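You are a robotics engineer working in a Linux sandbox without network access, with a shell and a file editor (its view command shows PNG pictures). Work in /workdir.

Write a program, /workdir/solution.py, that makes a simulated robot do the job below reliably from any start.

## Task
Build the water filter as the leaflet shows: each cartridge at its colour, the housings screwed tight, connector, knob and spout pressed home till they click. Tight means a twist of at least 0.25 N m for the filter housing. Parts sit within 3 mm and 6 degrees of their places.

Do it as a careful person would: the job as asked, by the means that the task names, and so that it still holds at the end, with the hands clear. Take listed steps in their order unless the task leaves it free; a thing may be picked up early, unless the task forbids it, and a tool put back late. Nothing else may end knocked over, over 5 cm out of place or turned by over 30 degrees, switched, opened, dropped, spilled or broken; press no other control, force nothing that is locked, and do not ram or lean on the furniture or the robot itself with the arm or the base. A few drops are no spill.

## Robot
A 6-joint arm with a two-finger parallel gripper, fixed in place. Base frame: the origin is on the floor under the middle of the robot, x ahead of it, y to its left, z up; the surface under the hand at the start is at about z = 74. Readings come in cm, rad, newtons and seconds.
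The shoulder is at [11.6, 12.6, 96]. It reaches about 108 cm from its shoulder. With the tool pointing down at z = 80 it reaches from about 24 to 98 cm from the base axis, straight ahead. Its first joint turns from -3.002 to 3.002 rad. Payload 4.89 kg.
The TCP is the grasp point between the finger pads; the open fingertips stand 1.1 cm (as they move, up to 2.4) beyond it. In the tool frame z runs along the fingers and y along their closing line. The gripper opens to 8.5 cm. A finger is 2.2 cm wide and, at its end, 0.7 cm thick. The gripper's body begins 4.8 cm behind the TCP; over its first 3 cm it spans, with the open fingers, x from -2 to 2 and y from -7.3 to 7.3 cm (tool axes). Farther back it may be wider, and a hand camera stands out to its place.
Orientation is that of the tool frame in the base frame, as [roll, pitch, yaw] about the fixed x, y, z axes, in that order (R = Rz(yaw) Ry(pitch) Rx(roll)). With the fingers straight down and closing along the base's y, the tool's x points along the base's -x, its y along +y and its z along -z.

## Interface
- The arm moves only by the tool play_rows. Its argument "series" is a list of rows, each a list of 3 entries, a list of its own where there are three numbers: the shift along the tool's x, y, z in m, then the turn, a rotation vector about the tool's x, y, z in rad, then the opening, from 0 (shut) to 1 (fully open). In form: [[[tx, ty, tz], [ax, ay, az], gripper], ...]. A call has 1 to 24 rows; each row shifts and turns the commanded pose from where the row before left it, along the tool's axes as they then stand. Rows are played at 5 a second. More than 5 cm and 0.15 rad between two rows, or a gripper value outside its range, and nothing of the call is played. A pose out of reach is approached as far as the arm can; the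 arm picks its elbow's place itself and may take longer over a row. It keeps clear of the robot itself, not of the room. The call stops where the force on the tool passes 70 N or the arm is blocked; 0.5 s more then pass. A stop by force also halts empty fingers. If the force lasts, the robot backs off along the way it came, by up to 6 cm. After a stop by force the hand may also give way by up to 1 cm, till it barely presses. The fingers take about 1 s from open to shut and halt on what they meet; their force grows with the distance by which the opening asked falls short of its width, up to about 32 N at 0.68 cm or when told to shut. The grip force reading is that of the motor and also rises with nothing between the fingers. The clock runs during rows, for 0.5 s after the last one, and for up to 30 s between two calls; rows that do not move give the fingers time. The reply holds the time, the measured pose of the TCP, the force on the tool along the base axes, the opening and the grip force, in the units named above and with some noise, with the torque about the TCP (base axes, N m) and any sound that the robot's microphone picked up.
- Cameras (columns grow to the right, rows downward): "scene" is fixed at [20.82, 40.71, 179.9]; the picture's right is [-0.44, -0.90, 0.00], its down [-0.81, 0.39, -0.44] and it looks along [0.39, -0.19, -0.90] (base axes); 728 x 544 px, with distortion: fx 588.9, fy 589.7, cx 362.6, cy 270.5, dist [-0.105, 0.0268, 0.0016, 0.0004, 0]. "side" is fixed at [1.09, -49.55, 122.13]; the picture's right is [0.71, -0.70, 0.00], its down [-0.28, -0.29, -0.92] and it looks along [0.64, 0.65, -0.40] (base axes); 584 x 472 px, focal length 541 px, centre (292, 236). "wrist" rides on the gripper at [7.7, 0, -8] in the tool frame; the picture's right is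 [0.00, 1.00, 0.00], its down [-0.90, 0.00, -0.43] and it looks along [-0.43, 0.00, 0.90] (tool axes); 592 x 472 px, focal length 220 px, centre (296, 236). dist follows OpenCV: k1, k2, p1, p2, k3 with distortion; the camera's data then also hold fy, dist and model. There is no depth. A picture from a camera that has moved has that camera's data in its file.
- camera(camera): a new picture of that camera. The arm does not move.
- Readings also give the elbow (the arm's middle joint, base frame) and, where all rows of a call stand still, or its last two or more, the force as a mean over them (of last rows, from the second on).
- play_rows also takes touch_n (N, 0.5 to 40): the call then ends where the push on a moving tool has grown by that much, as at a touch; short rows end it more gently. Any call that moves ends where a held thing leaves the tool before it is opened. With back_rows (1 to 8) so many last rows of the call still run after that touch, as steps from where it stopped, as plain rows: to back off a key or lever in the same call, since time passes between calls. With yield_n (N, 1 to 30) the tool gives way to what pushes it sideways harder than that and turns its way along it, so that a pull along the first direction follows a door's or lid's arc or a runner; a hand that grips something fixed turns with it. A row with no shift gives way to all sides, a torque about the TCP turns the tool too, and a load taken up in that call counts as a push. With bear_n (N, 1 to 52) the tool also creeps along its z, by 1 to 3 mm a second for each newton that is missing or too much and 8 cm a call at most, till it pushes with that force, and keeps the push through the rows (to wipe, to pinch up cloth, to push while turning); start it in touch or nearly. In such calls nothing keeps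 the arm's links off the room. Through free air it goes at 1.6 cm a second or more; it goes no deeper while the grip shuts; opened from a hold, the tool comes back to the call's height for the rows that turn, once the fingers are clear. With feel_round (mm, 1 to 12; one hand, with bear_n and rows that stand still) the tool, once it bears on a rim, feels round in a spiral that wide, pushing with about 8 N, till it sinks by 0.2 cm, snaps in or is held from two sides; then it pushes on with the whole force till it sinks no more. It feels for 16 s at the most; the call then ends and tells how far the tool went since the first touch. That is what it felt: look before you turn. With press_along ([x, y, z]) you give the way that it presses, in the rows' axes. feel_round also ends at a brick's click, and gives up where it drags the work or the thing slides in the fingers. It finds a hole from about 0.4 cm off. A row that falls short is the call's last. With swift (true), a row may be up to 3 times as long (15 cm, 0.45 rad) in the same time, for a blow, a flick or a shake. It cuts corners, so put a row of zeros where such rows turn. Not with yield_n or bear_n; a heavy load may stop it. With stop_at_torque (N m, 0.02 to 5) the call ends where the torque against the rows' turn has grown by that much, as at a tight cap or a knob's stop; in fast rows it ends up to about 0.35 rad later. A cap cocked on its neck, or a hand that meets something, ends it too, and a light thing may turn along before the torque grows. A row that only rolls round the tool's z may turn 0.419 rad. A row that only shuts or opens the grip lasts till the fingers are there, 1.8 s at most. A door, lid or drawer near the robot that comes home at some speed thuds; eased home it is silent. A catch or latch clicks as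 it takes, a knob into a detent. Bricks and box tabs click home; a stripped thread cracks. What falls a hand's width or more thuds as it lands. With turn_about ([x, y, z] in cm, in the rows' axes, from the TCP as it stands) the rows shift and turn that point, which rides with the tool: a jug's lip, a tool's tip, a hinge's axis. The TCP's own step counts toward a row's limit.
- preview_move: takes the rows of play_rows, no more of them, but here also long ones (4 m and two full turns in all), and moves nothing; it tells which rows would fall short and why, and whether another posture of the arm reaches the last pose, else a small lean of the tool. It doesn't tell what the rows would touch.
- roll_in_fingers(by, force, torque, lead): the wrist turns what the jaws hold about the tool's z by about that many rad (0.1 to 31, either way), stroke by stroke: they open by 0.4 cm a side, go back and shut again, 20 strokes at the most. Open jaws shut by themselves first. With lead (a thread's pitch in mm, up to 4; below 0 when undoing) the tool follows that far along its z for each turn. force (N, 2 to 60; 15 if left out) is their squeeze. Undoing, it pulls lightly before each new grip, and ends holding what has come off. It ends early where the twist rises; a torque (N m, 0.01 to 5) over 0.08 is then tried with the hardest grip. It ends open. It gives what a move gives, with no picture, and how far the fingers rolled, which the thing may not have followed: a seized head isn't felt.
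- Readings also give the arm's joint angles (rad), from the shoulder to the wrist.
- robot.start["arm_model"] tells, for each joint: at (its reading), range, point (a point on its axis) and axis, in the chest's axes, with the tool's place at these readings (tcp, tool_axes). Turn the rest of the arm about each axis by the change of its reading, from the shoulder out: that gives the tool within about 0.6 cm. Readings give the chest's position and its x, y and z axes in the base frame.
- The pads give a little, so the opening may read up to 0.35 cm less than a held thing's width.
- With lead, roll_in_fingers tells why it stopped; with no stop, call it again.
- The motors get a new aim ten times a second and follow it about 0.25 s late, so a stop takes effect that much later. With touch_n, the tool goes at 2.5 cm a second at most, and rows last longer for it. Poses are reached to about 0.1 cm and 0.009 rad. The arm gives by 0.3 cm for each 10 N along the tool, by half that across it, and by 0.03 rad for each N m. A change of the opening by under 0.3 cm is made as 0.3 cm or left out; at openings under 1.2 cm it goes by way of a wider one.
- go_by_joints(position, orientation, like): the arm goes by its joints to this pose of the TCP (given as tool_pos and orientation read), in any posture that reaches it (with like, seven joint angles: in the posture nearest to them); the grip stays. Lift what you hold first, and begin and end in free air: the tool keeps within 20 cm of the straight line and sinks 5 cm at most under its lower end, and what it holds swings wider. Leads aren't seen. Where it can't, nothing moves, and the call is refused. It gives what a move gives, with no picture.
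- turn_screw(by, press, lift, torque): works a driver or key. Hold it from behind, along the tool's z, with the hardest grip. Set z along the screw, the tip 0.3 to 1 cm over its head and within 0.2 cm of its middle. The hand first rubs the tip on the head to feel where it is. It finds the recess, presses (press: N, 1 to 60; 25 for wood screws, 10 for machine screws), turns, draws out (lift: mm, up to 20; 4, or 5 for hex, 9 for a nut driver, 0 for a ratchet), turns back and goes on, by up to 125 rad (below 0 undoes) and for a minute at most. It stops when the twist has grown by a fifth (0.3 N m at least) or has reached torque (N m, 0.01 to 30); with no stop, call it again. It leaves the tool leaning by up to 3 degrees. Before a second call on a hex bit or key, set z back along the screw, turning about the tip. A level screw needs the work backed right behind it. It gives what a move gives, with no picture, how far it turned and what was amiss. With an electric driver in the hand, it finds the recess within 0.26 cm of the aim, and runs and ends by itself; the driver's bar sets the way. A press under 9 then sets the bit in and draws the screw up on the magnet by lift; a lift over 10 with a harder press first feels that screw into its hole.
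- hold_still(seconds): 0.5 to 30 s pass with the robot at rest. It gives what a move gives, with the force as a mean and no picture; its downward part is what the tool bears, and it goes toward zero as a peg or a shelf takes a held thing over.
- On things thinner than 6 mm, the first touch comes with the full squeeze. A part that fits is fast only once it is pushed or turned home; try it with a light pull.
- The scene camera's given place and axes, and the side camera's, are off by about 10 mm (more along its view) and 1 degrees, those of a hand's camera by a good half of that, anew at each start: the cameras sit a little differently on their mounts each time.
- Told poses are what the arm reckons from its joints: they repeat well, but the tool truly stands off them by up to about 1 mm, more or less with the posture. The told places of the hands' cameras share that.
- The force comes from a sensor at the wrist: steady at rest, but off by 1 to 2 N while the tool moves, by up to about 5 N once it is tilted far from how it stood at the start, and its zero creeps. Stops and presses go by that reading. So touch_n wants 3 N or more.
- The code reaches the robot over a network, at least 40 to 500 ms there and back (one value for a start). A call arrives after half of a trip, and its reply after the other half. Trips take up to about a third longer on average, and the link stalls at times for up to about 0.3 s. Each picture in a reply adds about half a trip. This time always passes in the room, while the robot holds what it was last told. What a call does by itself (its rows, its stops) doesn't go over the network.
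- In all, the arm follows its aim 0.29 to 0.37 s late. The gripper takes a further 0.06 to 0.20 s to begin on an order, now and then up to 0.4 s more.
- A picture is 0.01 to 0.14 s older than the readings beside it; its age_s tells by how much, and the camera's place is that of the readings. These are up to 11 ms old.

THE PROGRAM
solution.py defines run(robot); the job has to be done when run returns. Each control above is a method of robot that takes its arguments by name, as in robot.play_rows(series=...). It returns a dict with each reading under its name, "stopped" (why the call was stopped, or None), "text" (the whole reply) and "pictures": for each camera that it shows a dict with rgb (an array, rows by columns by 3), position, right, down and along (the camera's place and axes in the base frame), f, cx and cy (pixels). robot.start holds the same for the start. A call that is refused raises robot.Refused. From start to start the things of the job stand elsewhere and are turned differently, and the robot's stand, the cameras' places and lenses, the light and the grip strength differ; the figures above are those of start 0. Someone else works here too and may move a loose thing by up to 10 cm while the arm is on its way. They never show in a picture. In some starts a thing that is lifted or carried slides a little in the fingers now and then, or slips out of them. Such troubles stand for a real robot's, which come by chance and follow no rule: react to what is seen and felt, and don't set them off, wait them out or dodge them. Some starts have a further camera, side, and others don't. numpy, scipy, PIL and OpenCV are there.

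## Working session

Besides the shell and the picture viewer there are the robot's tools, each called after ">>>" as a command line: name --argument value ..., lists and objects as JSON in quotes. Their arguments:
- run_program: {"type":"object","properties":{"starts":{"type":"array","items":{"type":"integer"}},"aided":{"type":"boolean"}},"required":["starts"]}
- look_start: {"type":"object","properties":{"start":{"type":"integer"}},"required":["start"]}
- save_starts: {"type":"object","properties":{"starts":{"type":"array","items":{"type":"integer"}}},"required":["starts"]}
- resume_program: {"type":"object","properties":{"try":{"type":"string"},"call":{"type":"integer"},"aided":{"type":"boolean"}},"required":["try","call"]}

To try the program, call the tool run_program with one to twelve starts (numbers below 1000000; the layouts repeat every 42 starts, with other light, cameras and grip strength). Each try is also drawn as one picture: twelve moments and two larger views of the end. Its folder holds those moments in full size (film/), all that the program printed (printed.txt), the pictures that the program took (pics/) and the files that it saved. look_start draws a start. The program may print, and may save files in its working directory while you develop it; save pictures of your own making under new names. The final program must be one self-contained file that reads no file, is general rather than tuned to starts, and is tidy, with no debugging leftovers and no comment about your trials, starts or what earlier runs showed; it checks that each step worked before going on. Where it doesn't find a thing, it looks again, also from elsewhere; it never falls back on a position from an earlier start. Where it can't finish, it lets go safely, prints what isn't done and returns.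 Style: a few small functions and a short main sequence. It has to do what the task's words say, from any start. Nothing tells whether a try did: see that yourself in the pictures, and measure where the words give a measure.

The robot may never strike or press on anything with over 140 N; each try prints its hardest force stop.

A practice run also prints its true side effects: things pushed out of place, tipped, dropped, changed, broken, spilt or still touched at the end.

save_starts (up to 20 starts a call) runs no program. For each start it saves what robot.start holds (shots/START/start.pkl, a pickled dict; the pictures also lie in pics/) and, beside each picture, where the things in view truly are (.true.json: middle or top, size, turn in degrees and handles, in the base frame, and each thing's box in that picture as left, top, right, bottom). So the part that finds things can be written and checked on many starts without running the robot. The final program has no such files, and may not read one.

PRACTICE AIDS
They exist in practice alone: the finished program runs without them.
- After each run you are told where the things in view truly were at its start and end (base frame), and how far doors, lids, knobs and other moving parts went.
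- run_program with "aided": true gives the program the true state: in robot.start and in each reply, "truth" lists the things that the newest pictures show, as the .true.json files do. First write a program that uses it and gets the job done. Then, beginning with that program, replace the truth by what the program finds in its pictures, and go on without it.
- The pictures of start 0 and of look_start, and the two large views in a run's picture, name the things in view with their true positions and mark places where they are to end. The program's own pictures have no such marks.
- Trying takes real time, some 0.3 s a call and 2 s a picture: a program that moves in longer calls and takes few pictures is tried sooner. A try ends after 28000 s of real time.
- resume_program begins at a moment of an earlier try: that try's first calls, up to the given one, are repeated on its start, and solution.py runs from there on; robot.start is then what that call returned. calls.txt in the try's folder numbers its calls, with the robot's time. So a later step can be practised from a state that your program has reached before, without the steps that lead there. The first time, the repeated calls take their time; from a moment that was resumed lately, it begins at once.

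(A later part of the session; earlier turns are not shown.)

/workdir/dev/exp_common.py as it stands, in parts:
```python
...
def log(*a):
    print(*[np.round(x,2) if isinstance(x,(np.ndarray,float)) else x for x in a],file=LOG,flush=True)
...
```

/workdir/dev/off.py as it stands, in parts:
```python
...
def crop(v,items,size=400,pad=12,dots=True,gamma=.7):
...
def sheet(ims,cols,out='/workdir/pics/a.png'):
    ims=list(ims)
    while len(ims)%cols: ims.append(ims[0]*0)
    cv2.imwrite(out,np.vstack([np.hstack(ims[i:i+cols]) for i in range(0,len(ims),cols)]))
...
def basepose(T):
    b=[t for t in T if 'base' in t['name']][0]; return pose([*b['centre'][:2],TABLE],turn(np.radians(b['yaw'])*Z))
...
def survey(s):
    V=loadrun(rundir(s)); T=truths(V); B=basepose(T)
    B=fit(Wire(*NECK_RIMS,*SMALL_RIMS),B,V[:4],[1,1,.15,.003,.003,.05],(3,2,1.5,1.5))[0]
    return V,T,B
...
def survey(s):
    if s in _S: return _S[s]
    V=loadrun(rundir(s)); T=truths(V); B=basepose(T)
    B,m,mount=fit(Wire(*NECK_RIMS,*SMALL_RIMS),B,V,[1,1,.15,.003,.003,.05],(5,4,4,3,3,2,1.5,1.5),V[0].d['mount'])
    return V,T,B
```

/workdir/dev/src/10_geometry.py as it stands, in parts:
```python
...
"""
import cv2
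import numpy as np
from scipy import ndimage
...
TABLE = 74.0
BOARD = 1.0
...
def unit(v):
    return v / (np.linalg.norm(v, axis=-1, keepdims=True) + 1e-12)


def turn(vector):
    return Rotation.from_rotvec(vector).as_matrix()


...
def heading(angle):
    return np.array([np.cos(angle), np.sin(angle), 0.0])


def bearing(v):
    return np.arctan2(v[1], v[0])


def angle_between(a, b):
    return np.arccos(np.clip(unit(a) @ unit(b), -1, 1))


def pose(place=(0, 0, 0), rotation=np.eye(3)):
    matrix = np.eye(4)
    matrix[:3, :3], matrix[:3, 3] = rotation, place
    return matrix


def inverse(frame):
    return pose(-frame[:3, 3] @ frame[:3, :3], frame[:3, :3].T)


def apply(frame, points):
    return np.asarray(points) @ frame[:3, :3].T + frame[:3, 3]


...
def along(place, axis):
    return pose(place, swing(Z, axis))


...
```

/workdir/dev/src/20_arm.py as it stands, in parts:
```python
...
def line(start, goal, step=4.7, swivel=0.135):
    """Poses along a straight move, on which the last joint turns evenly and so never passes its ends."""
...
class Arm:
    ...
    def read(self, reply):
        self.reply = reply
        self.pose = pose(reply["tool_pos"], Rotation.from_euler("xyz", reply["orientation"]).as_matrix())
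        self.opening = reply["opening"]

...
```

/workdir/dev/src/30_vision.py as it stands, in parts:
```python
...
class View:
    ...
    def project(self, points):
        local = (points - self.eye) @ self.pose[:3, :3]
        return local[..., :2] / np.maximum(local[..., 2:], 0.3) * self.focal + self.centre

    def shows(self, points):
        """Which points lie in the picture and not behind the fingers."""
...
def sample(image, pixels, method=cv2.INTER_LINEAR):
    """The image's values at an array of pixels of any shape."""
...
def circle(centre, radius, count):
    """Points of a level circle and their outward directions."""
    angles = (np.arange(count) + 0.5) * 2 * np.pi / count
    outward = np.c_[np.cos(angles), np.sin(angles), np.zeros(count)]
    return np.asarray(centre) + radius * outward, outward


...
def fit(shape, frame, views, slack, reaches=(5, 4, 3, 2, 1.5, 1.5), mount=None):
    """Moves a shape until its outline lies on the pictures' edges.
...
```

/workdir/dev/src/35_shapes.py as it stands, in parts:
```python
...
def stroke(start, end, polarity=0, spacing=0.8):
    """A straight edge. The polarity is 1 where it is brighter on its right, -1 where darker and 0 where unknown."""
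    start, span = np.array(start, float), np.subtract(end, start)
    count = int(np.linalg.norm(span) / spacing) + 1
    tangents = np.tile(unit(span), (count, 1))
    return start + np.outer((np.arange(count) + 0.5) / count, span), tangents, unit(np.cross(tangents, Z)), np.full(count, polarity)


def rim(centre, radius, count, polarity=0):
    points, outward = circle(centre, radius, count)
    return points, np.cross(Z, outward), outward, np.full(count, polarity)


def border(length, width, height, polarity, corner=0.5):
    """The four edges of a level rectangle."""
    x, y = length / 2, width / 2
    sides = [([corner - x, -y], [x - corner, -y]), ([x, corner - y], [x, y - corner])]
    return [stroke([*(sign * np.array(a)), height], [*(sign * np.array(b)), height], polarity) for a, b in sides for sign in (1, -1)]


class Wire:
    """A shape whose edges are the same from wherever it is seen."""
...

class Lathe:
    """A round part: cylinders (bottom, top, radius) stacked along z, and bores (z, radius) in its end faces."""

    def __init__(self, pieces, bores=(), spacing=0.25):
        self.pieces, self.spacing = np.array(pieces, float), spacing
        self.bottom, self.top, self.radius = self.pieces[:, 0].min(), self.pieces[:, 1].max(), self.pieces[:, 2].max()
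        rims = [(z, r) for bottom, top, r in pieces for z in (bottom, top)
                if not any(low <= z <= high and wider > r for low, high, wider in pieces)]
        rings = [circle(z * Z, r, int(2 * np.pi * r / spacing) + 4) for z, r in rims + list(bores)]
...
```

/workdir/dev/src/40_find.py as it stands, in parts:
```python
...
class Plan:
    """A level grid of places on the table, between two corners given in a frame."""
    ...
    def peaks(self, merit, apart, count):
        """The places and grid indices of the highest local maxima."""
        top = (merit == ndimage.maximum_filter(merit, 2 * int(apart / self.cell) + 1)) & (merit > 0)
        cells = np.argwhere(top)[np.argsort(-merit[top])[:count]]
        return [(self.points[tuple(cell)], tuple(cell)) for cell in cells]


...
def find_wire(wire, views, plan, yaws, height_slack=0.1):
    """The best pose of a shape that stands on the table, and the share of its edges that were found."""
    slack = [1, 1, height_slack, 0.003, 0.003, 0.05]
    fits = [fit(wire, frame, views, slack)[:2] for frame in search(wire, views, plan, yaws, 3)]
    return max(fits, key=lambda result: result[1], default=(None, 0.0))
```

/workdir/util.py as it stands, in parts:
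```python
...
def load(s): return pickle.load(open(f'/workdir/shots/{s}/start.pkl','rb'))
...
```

View /workdir/pics/a.png

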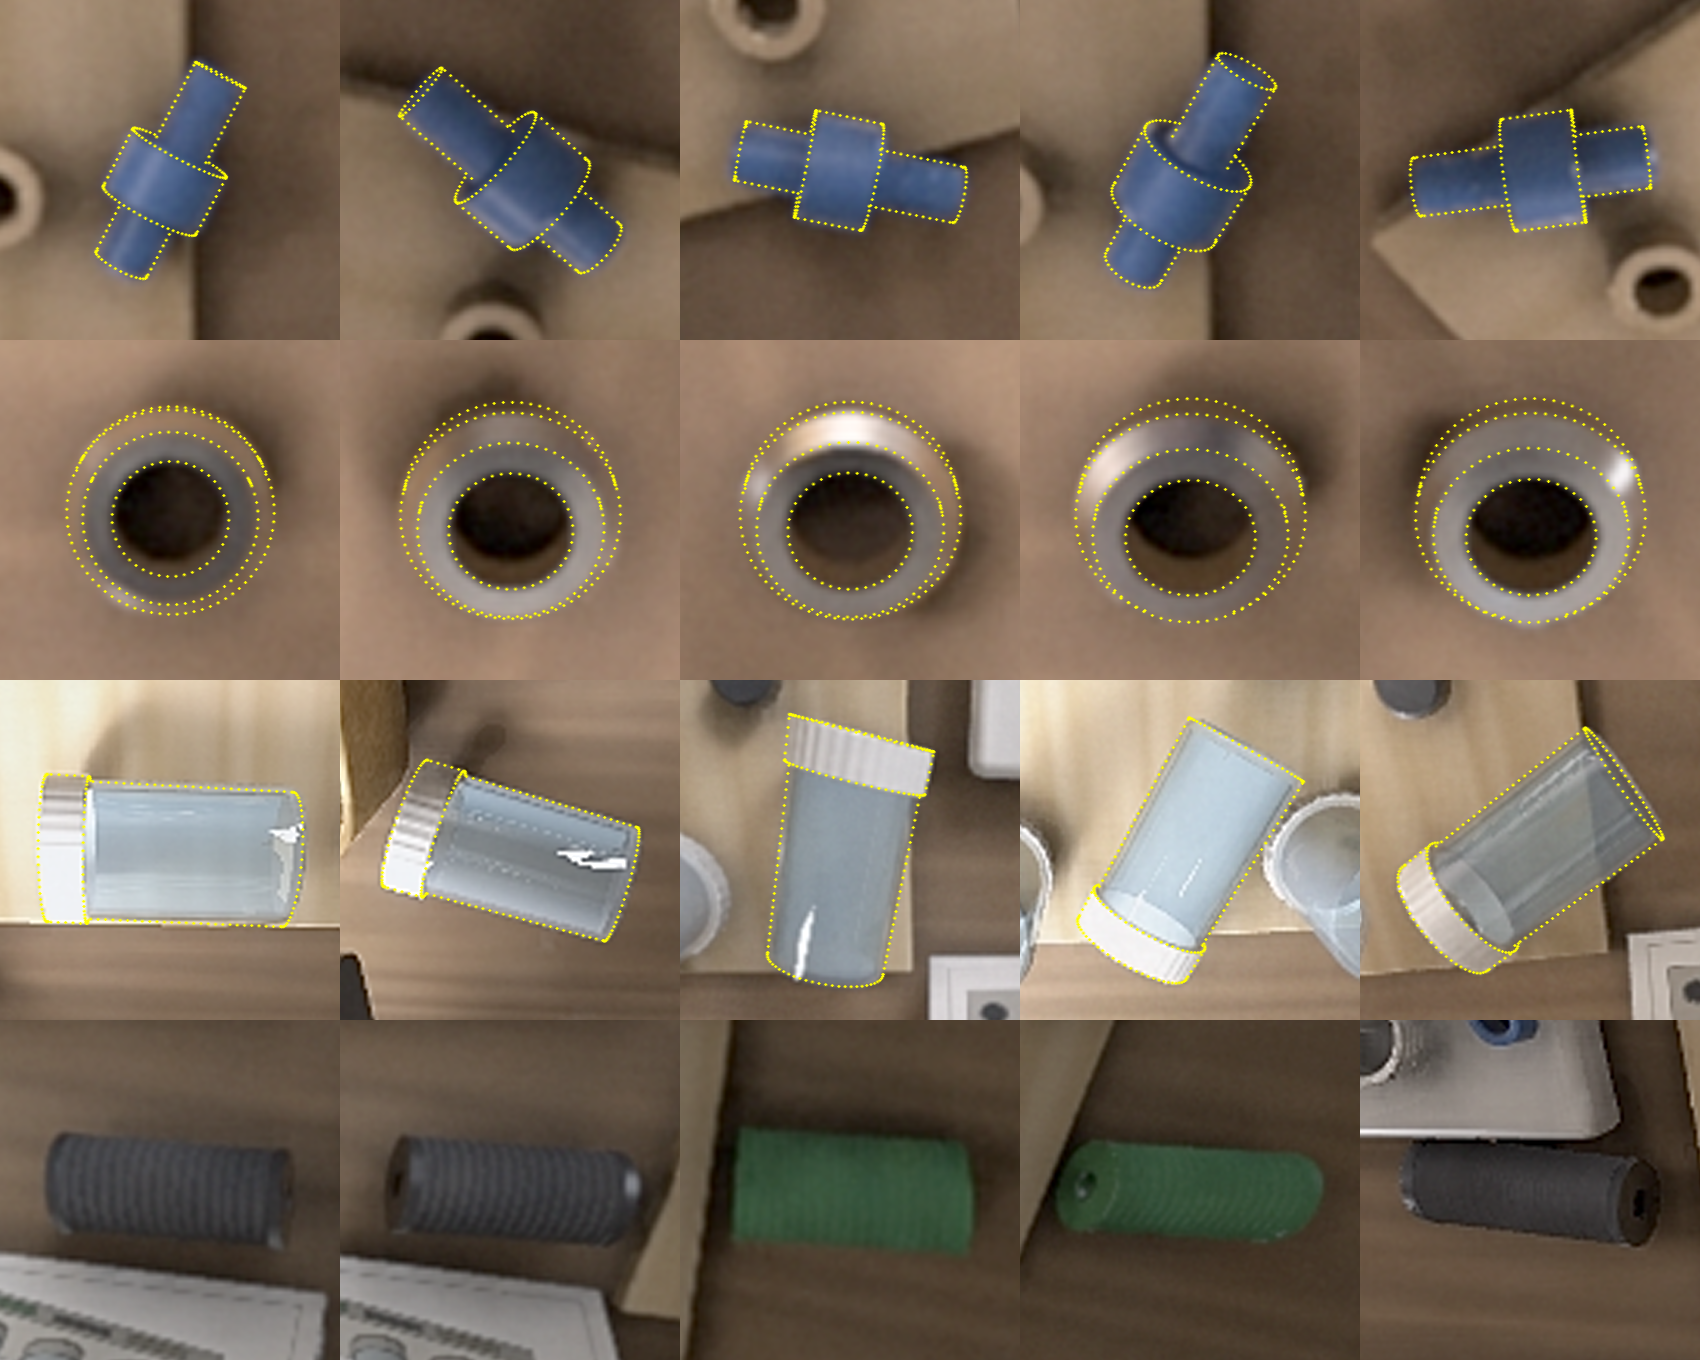

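```bash
cd /workdir/dev && python3 - <<'E'
s=open('src/35_shapes.py').read()
s=s[:s.index('class Lathe:')]
s+='''class Block:
    """A box between two corners."""

    def __init__(self, low, high):
        self.middle, self.half = np.add(high, low) / 2, np.subtract(high, low) / 2

    def distance(self, points):
        beyond = np.abs(points - self.middle) - self.half
        return np.linalg.norm(np.maximum(beyond, 0), axis=-1) + np.minimum(beyond.max(-1), 0)


class Lathe:
    """A round part: cylinders (bottom, top, radius) stacked along z, and the radius of a hole through them."""

    def __init__(self, pieces, hole=0.0, spacing=0.25):
        self.pieces, self.hole = np.array(pieces, float), hole
        self.bottom, self.top, self.radius = self.pieces[:, 0].min(), self.pieces[:, 1].max(), self.pieces[:, 2].max()
        rims = [(z, r) for bottom, top, r in pieces for z in (bottom, top)
                if not any(low <= z <= high and wider > r for low, high, wider in pieces)]
        rims += [(z, hole) for z in (self.bottom, self.top) if hole]
        self.rim_points, self.rim_outward = map(np.vstack, zip(*(circle(z * Z, r, int(2 * np.pi * r / spacing) + 4) for z, r in rims)))
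        self.heights, self.radii = np.array([(z, r) for bottom, top, r in pieces for z in np.arange(bottom + spacing / 2, top, spacing)]).T
        bottom, top, radius = pieces[-1]
        levels = np.linspace(bottom, top, 9)[1::2] if hole < 0.5 * radius else [top - 0.15]
        self.core = np.vstack([circle(z * Z, (radius + hole) / 2, 32 // len(levels))[0] for z in levels])

    def distance(self, points):
        across = np.hypot(points[..., :1], points[..., 1:2]) - self.pieces[:, 2]
        beyond = np.maximum(self.pieces[:, 0] - points[..., 2:], points[..., 2:] - self.pieces[:, 1])
        solid = (np.hypot(np.maximum(across, 0), np.maximum(beyond, 0)) + np.minimum(np.maximum(across, beyond), 0)).min(-1)
        return np.maximum(solid, self.hole - np.hypot(points[..., 0], points[..., 1])) if self.hole else solid

    def hides(self, points, eye, margin=-0.02):
        """Which points the part covers as seen from the eye, all in the part's frame."""
        ray = eye - points
        a = (ray[:, :2] ** 2).sum(1)[:, None] + 1e-9
        b = (ray[:, :2] * points[:, :2]).sum(1)[:, None] / a
        square = b ** 2 - ((points[:, :2] ** 2).sum(1)[:, None] - (self.pieces[:, 2] + margin) ** 2) / a
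        root = np.sqrt(np.maximum(square, 0))
        low, high = ((self.pieces[:, k] + sign * margin - points[:, 2:]) / (ray[:, 2:] + 1e-9) for k, sign in ((0, -1), (1, 1)))
        enter = np.maximum(np.maximum(-b - root, np.minimum(low, high)), 0)
        leave = np.minimum(np.minimum(-b + root, np.maximum(low, high)), 1)
        walled = np.maximum(*(np.linalg.norm(points[:, None, :2] + share[..., None] * ray[:, None, :2], axis=2) for share in (enter, leave)))
        return ((enter < leave) & (walled > self.hole - margin)).any(1)

    def outline(self, eye):
        graze = np.arccos(np.minimum(self.radii / (np.hypot(*eye[:2]) + 1e-9), 1))
        angles = bearing(eye) + np.r_[graze, -graze]
        sides = np.c_[np.cos(angles), np.sin(angles), 0 * angles]
        points = np.vstack([self.rim_points, sides * np.tile(self.radii, 2)[:, None] + np.outer(np.tile(self.heights, 2), Z)])
        tangents = np.vstack([np.cross(Z, self.rim_outward), np.tile(Z, (len(sides), 1))])
        seen = ~self.hides(points, eye) & np.r_[np.ones(len(self.rim_points), bool), np.tile(graze > 0.1, 2)]
        return points[seen], tangents[seen], np.vstack([self.rim_outward, sides])[seen], np.zeros(seen.sum())


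class Tube:
    """A bent tube, given by points on its middle line."""

    def __init__(self, line, radius):
        self.core, self.radius, self.tangents = line, radius, unit(np.gradient(line, axis=0))

    def distance(self, points):
        return np.linalg.norm(points[..., None, :] - self.core[::3], axis=-1).min(-1) - self.radius - 0.2

    def outline(self, eye):
        across = np.cross(self.tangents, unit(eye - self.core))
        seen = np.tile(np.linalg.norm(across, axis=1) > 0.35, 2)
        outward = np.vstack([unit(across), -unit(across)])
        points = np.tile(self.core, (2, 1)) + self.radius * outward
        return points[seen], np.tile(self.tangents, (2, 1))[seen], outward[seen], np.zeros(seen.sum())


# ---------------------------------------------------------------- the kit

# Places on the filter's base, whose x runs from the IN port to the knob and whose y points to its back.
DECK = 2.8
NECKS = [np.array([x, 0.0, 4.4]) for x in (-11.2, -2.7, 5.8)]
PORT = np.array([-16.65, 0.0, 4.0])
SOCKET = np.array([12.0, 1.6, 5.0])
STEM = np.array([16.0, -1.8, 4.2])
NECK_RIMS = [rim(neck, 2.02, 48, 1) for neck in NECKS]
SMALL_RIMS = [rim(PORT, 0.5, 14, 1), rim(PORT, 0.9, 20), rim(SOCKET, 0.6, 20, 1)]
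BASE_BORDER = border(37.05, 9.52, 2.5, -1)

SPOUT_HOLDER = np.array([8.0, -1.0, BOARD])
LEAFLET_LEAN = 0.47
LEAFLET_SIDE = 9 * turn(-LEAFLET_LEAN * X) @ Z

# The things that stay where they are: their edges, and their solids as (shape, pose).
FURNISHINGS = {
    "base": (Wire(*NECK_RIMS, *BASE_BORDER),
             [(Block([-18.5, -4.75, 0], [18.5, 4.75, DECK]), pose())]
             + [(Lathe([(DECK - place[2], 0, radius)]), pose(place))
                for place, radius in zip(NECKS + [PORT, SOCKET, STEM], [2.3, 2.3, 2.3, 0.9, 0.9, 0.35])]),
    "seal board": (Wire(*border(21, 24, BOARD, -1)),
                   [(Block([-10.5, -12, 0], [10.5, 12, BOARD]), pose())]
                   + [(Block([-10.2, -0.3, 0], [10.2, 0.3, 0.7]), pose([0, y, BOARD])) for y in (-9.3, -6.7)]),
    "spout board": (Wire(*border(23, 24, BOARD, -1)),
                    [(Block([-11.5, -12, 0], [11.5, 12, BOARD]), pose()),
                     (Lathe([(0, 1.0, 0.9)]), pose([-8, -8, BOARD])), (Lathe([(0, 1.7, 1.0)]), pose(SPOUT_HOLDER))]),
    "leaflet": (Wire(stroke([-21, 0, 0.15], [21, 0, 0.15], -1), stroke(21 * X, 21 * X + LEAFLET_SIDE, -1),
                     stroke(LEAFLET_SIDE - 21 * X, -21 * X, -1)),
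                [(Block([-21.3, -0.3, 0], [21.3, 20, 30.2]), pose(rotation=turn(-LEAFLET_LEAN * X)))]),
    "basket": (Wire(*border(22.4, 31.3, 7.2, 0, 3)), [(Block([-11.7, -16.2, 0], [11.7, 16.2, 9.0]), pose())]),
    "wall": (Wire(stroke([0, -25, 0], [0, 25, 0])), [(Block([-20, -80, 0], [0, 80, 100]), pose())]),
}

SPOUT_LINE = np.array([[0, 0, z] for z in np.arange(4.0, 12.65, 0.3)]
                      + [[0, 2.8 * np.cos(a) - 2.8, 12.65 + 2.8 * np.sin(a)] for a in np.linspace(0, np.pi, 30)]
                      + [[0, -5.6, z] for z in (12.3, 12.0)])
CARTRIDGE = Lathe([(-4.25, 4.25, 1.85)], 0.58, 0.3)

# Each kind of part: how many there are, its shape, and its tint beside the table's with the spread of that tint.
# A tint is (log red/green, log blue/green, log brightness).
Kind = namedtuple("Kind", "count shape tint spread")
KINDS = {
    "housing": Kind(3, Lathe([(-4.9, -3.3, 2.82), (-3.3, 4.75, 2.65)], 0, 0.35), (-0.30, 0.29, 0.3), (0.08, 0.07, 0.45)),
    "sediment cartridge": Kind(1, CARTRIDGE, (-0.15, 0.12, 0.45), (0.04, 0.04, 0.4)),
    "carbon cartridge": Kind(1, CARTRIDGE, (-0.19, 0.29, -0.8), (0.06, 0.06, 0.35)),
    "mineral cartridge": Kind(1, CARTRIDGE, (-0.72, -0.15, -0.2), (0.17, 0.1, 0.5)),
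    "cap": Kind(3, Lathe([(-0.6, 0.45, 2.19)]), (-0.69, 0.77, -0.2), (0.17, 0.17, 0.5)),
    "seal": Kind(3, Lathe([(-0.2, 0.2, 2.75)], 2.35), (0.52, 0.06, -0.35), (0.2, 0.1, 0.5)),
    "knob": Kind(1, Lathe([(-0.9, 0.8, 1.32)], 0, 0.2), (-0.22, 0.30, -0.47), (0.06, 0.06, 0.4)),
    "connector": Kind(1, Lathe([(-1.95, -0.83, 0.5), (0.35, 1.92, 0.49), (-0.83, 0.35, 0.92)], 0, 0.15), (-0.62, 0.72, 0.0), (0.17, 0.17, 0.5)),
    "collar": Kind(1, Lathe([(-0.6, 0.0, 1.68), (0.0, 0.6, 1.41)], 0.94, 0.2), (-0.17, 0.23, 0.1), (0.07, 0.07, 0.6)),
    "spout": Kind(1, Tube(SPOUT_LINE, 0.58), (-0.17, 0.23, 0.1), (0.12, 0.12, 0.8)),
}
BOARD_TINT = np.array([-0.08, 0.04, 0.5])
'''
open('src/35_shapes.py','w').write(s)
s=open('src/10_geometry.py').read().replace('import cv2\n','from collections import namedtuple\n\nimport cv2\n'); open('src/10_geometry.py','w').write(s)
open('src/45_world.py','w').write('''

class Part:
    def __init__(self, name, frame):
        self.name, self.pose, self.shape, self.fitted = name, frame, KINDS[name].shape, False


class World:
    """Where the furnishings and the parts are believed to be."""

    def __init__(self):
        self.frames, self.parts = {}, []

    def solids(self, but=None):
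        fixed = [(shape, frame @ place) for name, frame in self.frames.items() for shape, place in FURNISHINGS[name][1]]
        return fixed + [(part.shape, part.pose) for part in self.parts if part is not but]

    def room(self, points, but=None):
        """The distance from each point to the nearest thing other than the table."""
        return np.min([shape.distance(apply(inverse(frame), points)) for shape, frame in self.solids(but)], axis=0)

    def ground(self, points):
        """The height over the table of what a part would lie on at these places."""
        height = np.zeros(points.shape[:-1])
        for name in ("seal board", "spout board", "base"):
            block = FURNISHINGS[name][1][0][0]
            inside = (np.abs(apply(inverse(self.frames[name]), points)[..., :2]) < block.half[:2]).all(-1)
            height[inside] = 2 * block.half[2]
        return height


def tints(view, pixels):
    logs = np.log(sample(view.image, pixels) ** 2 + 0.02)
    return np.stack([logs[..., 0] - logs[..., 1], logs[..., 2] - logs[..., 1], logs.mean(-1)], -1)


def table_tint(world, view):
    """The tint that the bare table has in a picture."""
    points = Plan(pose([*view.eye[:2], TABLE]), (-36, -36), (36, 36), 1.5).points.reshape(-1, 3)
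    height = world.ground(points)
    points = points + np.outer(height, Z)
    bare = view.shows(points) & (world.room(points + 2 * Z) > 0.9) & (np.hypot(*(points - view.eye)[:, :2].T) < 1.2 * (view.eye[2] - TABLE))
    found = tints(view, view.project(points[bare])) - np.outer(height[bare], BOARD_TINT)
    warmth = found[:, 0] - found[:, 1]
    return np.median(found[warmth >= np.percentile(warmth, 30)], axis=0) if len(found) > 10 else np.array([0.25, -0.25, -1.0])


def likeness(name, tint):
    """How likely a tint beside the table's belongs to a kind of part rather than to wood."""
    kind, warmth, cast = KINDS[name], tint[..., 0] - tint[..., 1], tint[..., 0] + tint[..., 1]
    own = np.exp(-0.5 * (((tint - kind.tint) / kind.spread) ** 2).sum(-1))
    wood = np.exp(-0.5 * ((np.maximum(np.abs(warmth + 0.06) - 0.06, 0) / 0.05) ** 2 + (cast / 0.1) ** 2))
    return own / (own + wood + 0.05)


def postures(name):
    """The ways in which a kind of part may rest on level ground at the origin."""
    shape = KINDS[name].shape
    found = [pose(-shape.bottom * Z)]
    if shape.top - shape.bottom > 1.5:
        found += [along(shape.radius * Z, heading(angle)) for angle in np.arange(12) * np.pi / 6]
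    if name == "seal":
        found.append(pose((0.7 - shape.bottom) * Z))
    return found


def colour_evidence(world, views, plan, names):
    """For each kind, how much the places at each height over the ground look like it from all sides."""
    ground = plan.points + world.ground(plan.points)[..., None] * Z
    levels = {level for name in names for rest in postures(name) for level in level_of(apply(rest, KINDS[name].shape.core))}
    evidence = {}
    for level in levels:
        points, total, count = ground + level * Z, np.zeros((len(names), *plan.shape)), np.full(plan.shape, 0.1)
        for view in views:
            distance = np.linalg.norm(points - view.eye, axis=2)
            seen = view.shows(points) & (distance < 2 * (view.eye[2] - TABLE))
            weight = (25 / np.maximum(distance[seen], 20)) ** 2
            tint = tints(view, view.project(points[seen])) - view.table
            count[seen] += weight
            total[:, seen] += [weight * likeness(name, tint) for name in names]
        evidence[level] = dict(zip(names, total / count * (world.room(points) > -0.2)))
    return evidence


def level_of(points):
    height = points[:, 2]
    return np.where(height < 2.5, np.round(height / 0.5) * 0.5, np.round(height / 1.5) * 1.5)


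def guesses(world, name, evidence, plan):
    """Poses at which the colours speak for a part."""
    kind, rests, found = KINDS[name], postures(name), []
    merit = np.zeros((len(rests), *plan.shape))
    for layer, rest in zip(merit, rests):
        points = apply(rest, kind.shape.core)
        for (column, row, _), level in zip(np.round(points / plan.cell).astype(int), level_of(points)):
            layer += np.roll(evidence[level][name], (-row, -column), (0, 1)) / len(points)
    for place, (row, column) in plan.peaks(merit.max(0) - 0.1, 1.5, kind.count + 4):
        ranks = np.argsort(-merit[:, row, column])
        start = pose(place + world.ground(place[None])[0] * Z, plan.frame[:3, :3])
        found += [start @ rests[k] for k in sorted({0, *ranks[:12 if name == "connector" else 4]})]
    return found


def near_views(views, place, count=6):
    seen = [view for view in views if view.shows(place[None])[0]]
    return sorted(seen, key=lambda view: np.linalg.norm(view.eye - place))[:count]


def colour_match(name, frame, views):
    points = apply(frame, KINDS[name].shape.core)
    seen = [likeness(name, tints(view, view.project(points[view.shows(points)])) - view.table) for view in views]
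    return np.concatenate(seen).mean() if sum(map(len, seen)) else 0.0


def examine(name, guess, views):
    """Fits a part near a guess. Returns the pose and how well edges and colours bear it out."""
    views = near_views(views, guess[:3, 3])
    if not views:
        return guess, 0.0
    frame, match, _ = fit(KINDS[name].shape, guess, views, [0.7, 0.7, 0.4, 0.2, 0.2, 0.2], (6, 5, 4, 3, 2, 1.5))
    return frame, match * np.sqrt(colour_match(name, frame, views)), match, colour_match(name, frame, views)
''')
E
cat >> off.py <<'E'
NAME={'filter housing':'housing','housing seal':'seal','hose connector':'connector','spout collar':'collar','filter spout':'spout'}
def kindof(t):
    n=t['name']; return NAME.get(n,'cap' if 'cap' in n else n)
def furnish(V,B):
    w=World(); w.frames['base']=B; yaws=np.arange(-.4,.41,.025)
    for n,lo,hi in (('seal board',(-45,-15),(-20,25)),('spout board',(20,-15),(45,25)),('leaflet',(-20,6),(20,30)),('basket',(45,-15),(72,25)),('wall',(-80,0),(-46,1))):
        w.frames[n]=find_wire(FURNISHINGS[n][0],V,Plan(B,lo,hi,.4),yaws)[0]
    return w
def scene(s):
    V,T,B=survey(s); f=f'/tmp/w{s}.pkl'
    if os.path.exists(f): w=World(); w.frames=pickle.load(open(f,'rb'))
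    else: w=furnish(V,B); pickle.dump(w.frames,open(f,'wb'))
    for v in V: v.table=table_tint(w,v)
    o=B[:3,3]-basepose(T)[:3,3]
    G=[(kindof(t),np.array(t['centre'])+o,t['tilt']) for t in T if 'base' not in t['name']]+[('knob',apply(w.frames['spout board'],[-5,-1,1.9]),0)]
    return V,G,w
E
cat > m14.py <<'E'
from off import *
import time
names=[n for n in KINDS if n!='spout']
for s in map(int,sys.argv[1:]):
    V,G,w=scene(s); t=time.time(); plan=Plan(w.frames['base'],(-64,-36),(54,40),.4)
    ev=colour_evidence(w,V,plan,names); t1=time.time()-t; out=[]
    for n in names:
        R=sorted([examine(n,g,V) for g in guesses(w,n,ev,plan)],key=lambda r:-r[1]); used=set(); line=[]
        for c,ti in [(g[1],g[2]) for g in G if g[0]==n]:
            ok=[r for r in R if np.linalg.norm(r[0][:3,3]-c)<.5 and (min(abs(np.degrees(angle_between(r[0][:3,2],Z))-k) for k in (ti,180-ti))<12)]
            used|={id(r) for r in ok}; line.append(f'{ok[0][2]:.2f}/{ok[0][3]:.2f}' if ok else f'MISS(t{ti})')
        bad=[r for r in R if id(r) not in used and len(r)>2]
        far=[r for r in bad if min(np.linalg.norm(r[0][:3,3]-g[1]) for g in G if g[0]==n)>2.5]
        out.append(f'{n[:5]} '+' '.join(line)+(f' x{bad[0][1]:.2f}' if bad else '')+(f' f{far[0][1]:.2f}' if far else ''))
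    print(s,round(t1,1),round(time.time()-t,1),' | '.join(out),flush=True)
E
export OMP_NUM_THREADS=1; (python3 m14.py 126 127 128 129 130 131 > /tmp/a.txt 2>&1 &  python3 m14.py 132 133 134 135 136 137 > /tmp/b.txt 2>&1; wait); cat /tmp/a.txt /tmp/b.txt
```

```text
126 2.7 10.0 housi MISS(t0) 0.58/0.92 0.68/0.92 x0.36 f0.28 | sedim 0.71/0.59 x0.22 f0.22 | carbo 0.73/0.57 x0.19 f0.18 | miner 0.86/0.89 x0.22 | cap 0.95/0.94 0.92/0.93 0.95/0.91 x0.14 f0.14 | seal 0.77/0.89 0.80/0.89 0.85/0.86 x0.18 f0.13 | knob 0.89/0.93 x0.57 f0.27 | conne 0.79/0.92 x0.55 f0.32 | colla MISS(t0) x0.20 f0.20
127 2.8 10.1 housi 0.53/0.81 0.81/0.84 MISS(t91) x0.48 f0.30 | sedim 0.93/0.84 x0.21 f0.21 | carbo 0.87/0.88 x0.30 f0.30 | miner 0.81/0.72 x0.18 f0.16 | cap 0.96/0.82 0.98/0.94 0.95/0.94 x0.14 f0.14 | seal 0.90/0.93 0.91/0.93 0.88/0.93 x0.22 f0.18 | knob 0.87/0.74 x0.58 f0.35 | conne 0.74/0.65 x0.45 f0.39 | colla MISS(t32) x0.26 f0.26
128 2.4 9.7 housi MISS(t91) 0.44/0.89 0.60/0.91 x0.36 f0.25 | sedim 0.75/0.69 x0.19 f0.16 | carbo MISS(t90) x0.39 f0.25 | miner 0.87/0.90 x0.15 f0.15 | cap 0.95/0.94 0.93/0.93 0.89/0.54 x0.12 f0.12 | seal 0.81/0.86 0.75/0.78 0.89/0.90 x0.17 f0.15 | knob 0.87/0.92 x0.56 f0.30 | conne 0.74/0.90 x0.46 f0.29 | colla MISS(t23) x0.18 f0.18
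129 2.2 8.9 housi MISS(t0) 0.69/0.91 MISS(t0) x0.37 f0.25 | sedim 0.82/0.72 x0.29 f0.29 | carbo 0.88/0.76 x0.25 f0.25 | miner 0.81/0.84 x0.42 f0.15 | cap 0.90/0.93 0.95/0.93 0.94/0.92 x0.18 f0.18 | seal 0.81/0.89 0.81/0.89 0.76/0.86 x0.17 f0.13 | knob 0.85/0.76 x0.45 f0.32 | conne 0.78/0.81 x0.47 f0.32 | colla MISS(t28) x0.31 f0.31
130 2.4 8.3 housi 0.47/0.92 MISS(t0) MISS(t0) x0.40 f0.27 | sedim MISS(t90) x0.62 f0.20 | carbo 0.86/0.88 x0.24 f0.24 | miner 0.87/0.93 x0.24 f0.13 | cap 0.90/0.89 0.96/0.93 0.96/0.94 x0.10 f0.10 | seal 0.91/0.93 0.90/0.93 0.84/0.91 x0.17 f0.15 | knob 0.88/0.90 x0.55 f0.35 | conne MISS(t90) x0.35 f0.35 | colla MISS(t0) x0.29 f0.29
131 2.5 9.9 housi 0.51/0.74 MISS(t91) MISS(t0) x0.43 f0.32 | sedim 0.87/0.77 x0.22 f0.22 | carbo 0.96/0.81 x0.28 f0.28 | miner 0.86/0.91 x0.25 | cap 0.98/0.93 0.78/0.78 0.95/0.94 x0.13 f0.13 | seal 0.86/0.92 0.87/0.91 0.89/0.90 x0.19 f0.19 | knob 0.87/0.80 x0.57 f0.38 | conne 0.72/0.69 x0.47 f0.34 | colla MISS(t0) x0.34 f0.34
132 2.6 9.5 housi MISS(t92) 0.70/0.89 MISS(t91) x0.36 f0.24 | sedim 0.80/0.78 x0.17 f0.17 | carbo 0.88/0.83 x0.24 f0.24 | miner 0.90/0.89 x0.20 f0.19 | cap 0.96/0.94 0.93/0.94 0.89/0.84 x0.12 f0.12 | seal 0.91/0.94 0.75/0.79 0.86/0.92 x0.18 f0.14 | knob 0.85/0.82 x0.54 f0.34 | conne 0.85/0.88 x0.54 f0.35 | colla MISS(t25) x0.27 f0.27
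133 2.6 9.7 housi 0.38/0.92 MISS(t0) MISS(t91) x0.30 f0.24 | sedim 0.69/0.83 x0.10 f0.10 | carbo 0.73/0.89 x0.14 f0.14 | miner 0.72/0.92 x0.18 | cap MISS(t22) 0.91/0.93 0.96/0.94 x0.68 f0.25 | seal 0.84/0.93 0.76/0.86 0.89/0.93 x0.15 f0.14 | knob 0.82/0.89 x0.50 f0.28 | conne 0.73/0.94 x0.41 f0.27 | colla MISS(t0) x0.27 f0.27
134 2.4 9.2 housi 0.77/0.89 0.73/0.92 0.54/0.92 x0.40 f0.25 | sedim 0.87/0.75 x0.24 f0.24 | carbo 0.88/0.80 x0.24 f0.24 | miner 0.92/0.90 x0.31 | cap 0.75/0.66 0.94/0.92 0.69/0.61 x0.16 f0.16 | seal 0.81/0.81 0.90/0.90 0.84/0.84 x0.21 f0.18 | knob 0.91/0.90 x0.59 f0.46 | conne 0.87/0.92 x0.44 f0.36 | colla MISS(t0) x0.32 f0.32
135 2.4 9.3 housi MISS(t83) 0.51/0.88 MISS(t85) x0.32 f0.21 | sedim 0.86/0.45 x0.24 f0.24 | carbo 0.77/0.77 x0.17 f0.17 | miner 0.81/0.90 x0.27 f0.16 | cap MISS(t0) 0.96/0.92 0.97/0.93 x0.44 f0.17 | seal 0.82/0.85 0.73/0.79 0.86/0.90 x0.16 f0.14 | knob 0.89/0.85 x0.57 f0.33 | conne 0.70/0.91 x0.42 f0.31 | colla MISS(t0) x0.34 f0.34
136 2.5 9.3 housi MISS(t91) MISS(t92) 0.53/0.76 x0.48 f0.26 | sedim 0.86/0.66 x0.14 f0.11 | carbo 0.94/0.81 x0.25 f0.25 | miner 0.87/0.89 x0.25 f0.25 | cap 0.94/0.94 0.79/0.78 0.79/0.77 x0.15 f0.15 | seal 0.86/0.91 0.89/0.91 0.86/0.91 x0.19 f0.14 | knob 0.94/0.88 x0.58 f0.34 | conne 0.82/0.88 x0.61 f0.38 | colla MISS(t35) x0.18 f0.18
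137 2.4 8.8 housi 0.71/0.94 0.49/0.91 MISS(t82) x0.39 f0.30 | sedim 0.74/0.84 x0.26 f0.26 | carbo 0.91/0.84 x0.26 f0.26 | miner 0.82/0.90 x0.33 f0.33 | cap MISS(t17) 0.79/0.78 0.75/0.65 x0.49 f0.14 | seal 0.86/0.92 0.87/0.92 0.90/0.91 x0.18 f0.18 | knob 0.87/0.89 x0.53 f0.36 | conne 0.80/0.90 x0.55 f0.34 | colla MISS(t0) x0.21 f0.21
```

```bash
cd /workdir/dev && cat > m15.py <<'E'
from off import *
ims=[]
for s in range(126,138):
    V,G,w=scene(s); c,ti=[(g[1],g[2]) for g in G if g[0]=='collar'][0]
    R=[examine('collar',pose(c,turn(np.radians(ti)*heading(a))),V) for a in (np.arange(0,6.28,.5) if ti else [0])]; r=max(R,key=lambda r:r[1])
    W=near_views(V,c); P=apply(r[0],KINDS['collar'].shape.core)
    print(s,ti,np.round(r[1:],2),(r[0][:3,3]-c).round(2),[round(np.linalg.norm(v.eye-c)) for v in W],np.median(np.vstack([tints(v,v.project(P))-v.table for v in W]),0).round(2),W[0].table.round(2))
    ims+=[crop(v,[(KINDS['collar'].shape,r[0])],190,8,False) for v in W[:3]]
sheet(ims,9)
E
python3 m15.py
```

```text
126 0 [0.52 0.58 0.81] [ 0.33  0.06 -0.11] [34, 35, 36, 47, 50, 51] [-0.18  0.22  0.18] [ 0.21 -0.24 -0.96]
127 32 [0.82 0.9  0.83] [0.02 0.09 0.09] [30, 31, 34, 34, 35, 36] [-0.17  0.21  0.11] [ 0.22 -0.23 -0.79]
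128 23 [0.7  0.73 0.92] [-0.02  0.16  0.19] [31, 33, 34, 42, 44, 46] [-0.17  0.21  0.13] [ 0.24 -0.25 -1.11]
129 28 [0.75 0.78 0.92] [0.12 0.01 0.05] [31, 34, 34, 47, 51] [-0.2   0.26  0.07] [ 0.18 -0.24 -0.79]
130 0 [0.71 0.78 0.82] [ 0.11  0.11 -0.06] [34, 41, 41] [-0.19  0.22  0.11] [ 0.23 -0.25 -0.94]
131 0 [0.53 0.68 0.61] [-0.11  0.06  0.05] [39, 40, 46, 50, 53, 53] [-0.16  0.24  0.09] [ 0.22 -0.25 -1.02]
132 25 [0.72 0.82 0.77] [ 0.12  0.07 -0.01] [32, 34, 38, 39, 40, 54] [-0.2   0.25  0.69] [ 0.28 -0.32 -1.37]
133 0 [0.69 0.73 0.91] [0.02 0.06 0.07] [32, 33, 36, 37, 38, 51] [-0.17  0.2   0.18] [ 0.2  -0.23 -0.81]
134 0 [0.81 0.84 0.93] [0.01 0.05 0.13] [25, 33, 34, 34, 39, 43] [-0.17  0.19 -0.25] [ 0.24 -0.27 -0.77]
135 0 [0.7  0.76 0.86] [ 0.05  0.12 -0.01] [34, 42, 42] [-0.16  0.22 -0.16] [ 0.23 -0.26 -0.67]
136 35 [0.75 0.81 0.87] [ 0.01 -0.01  0.03] [34, 34, 36, 46, 50] [-0.2   0.27  0.55] [ 0.25 -0.3  -1.07]
137 0 [0.79 0.81 0.94] [-0.05  0.06  0.07] [27, 33, 34, 36, 37, 41] [-0.18  0.22  0.14] [ 0.25 -0.26 -0.97]
```

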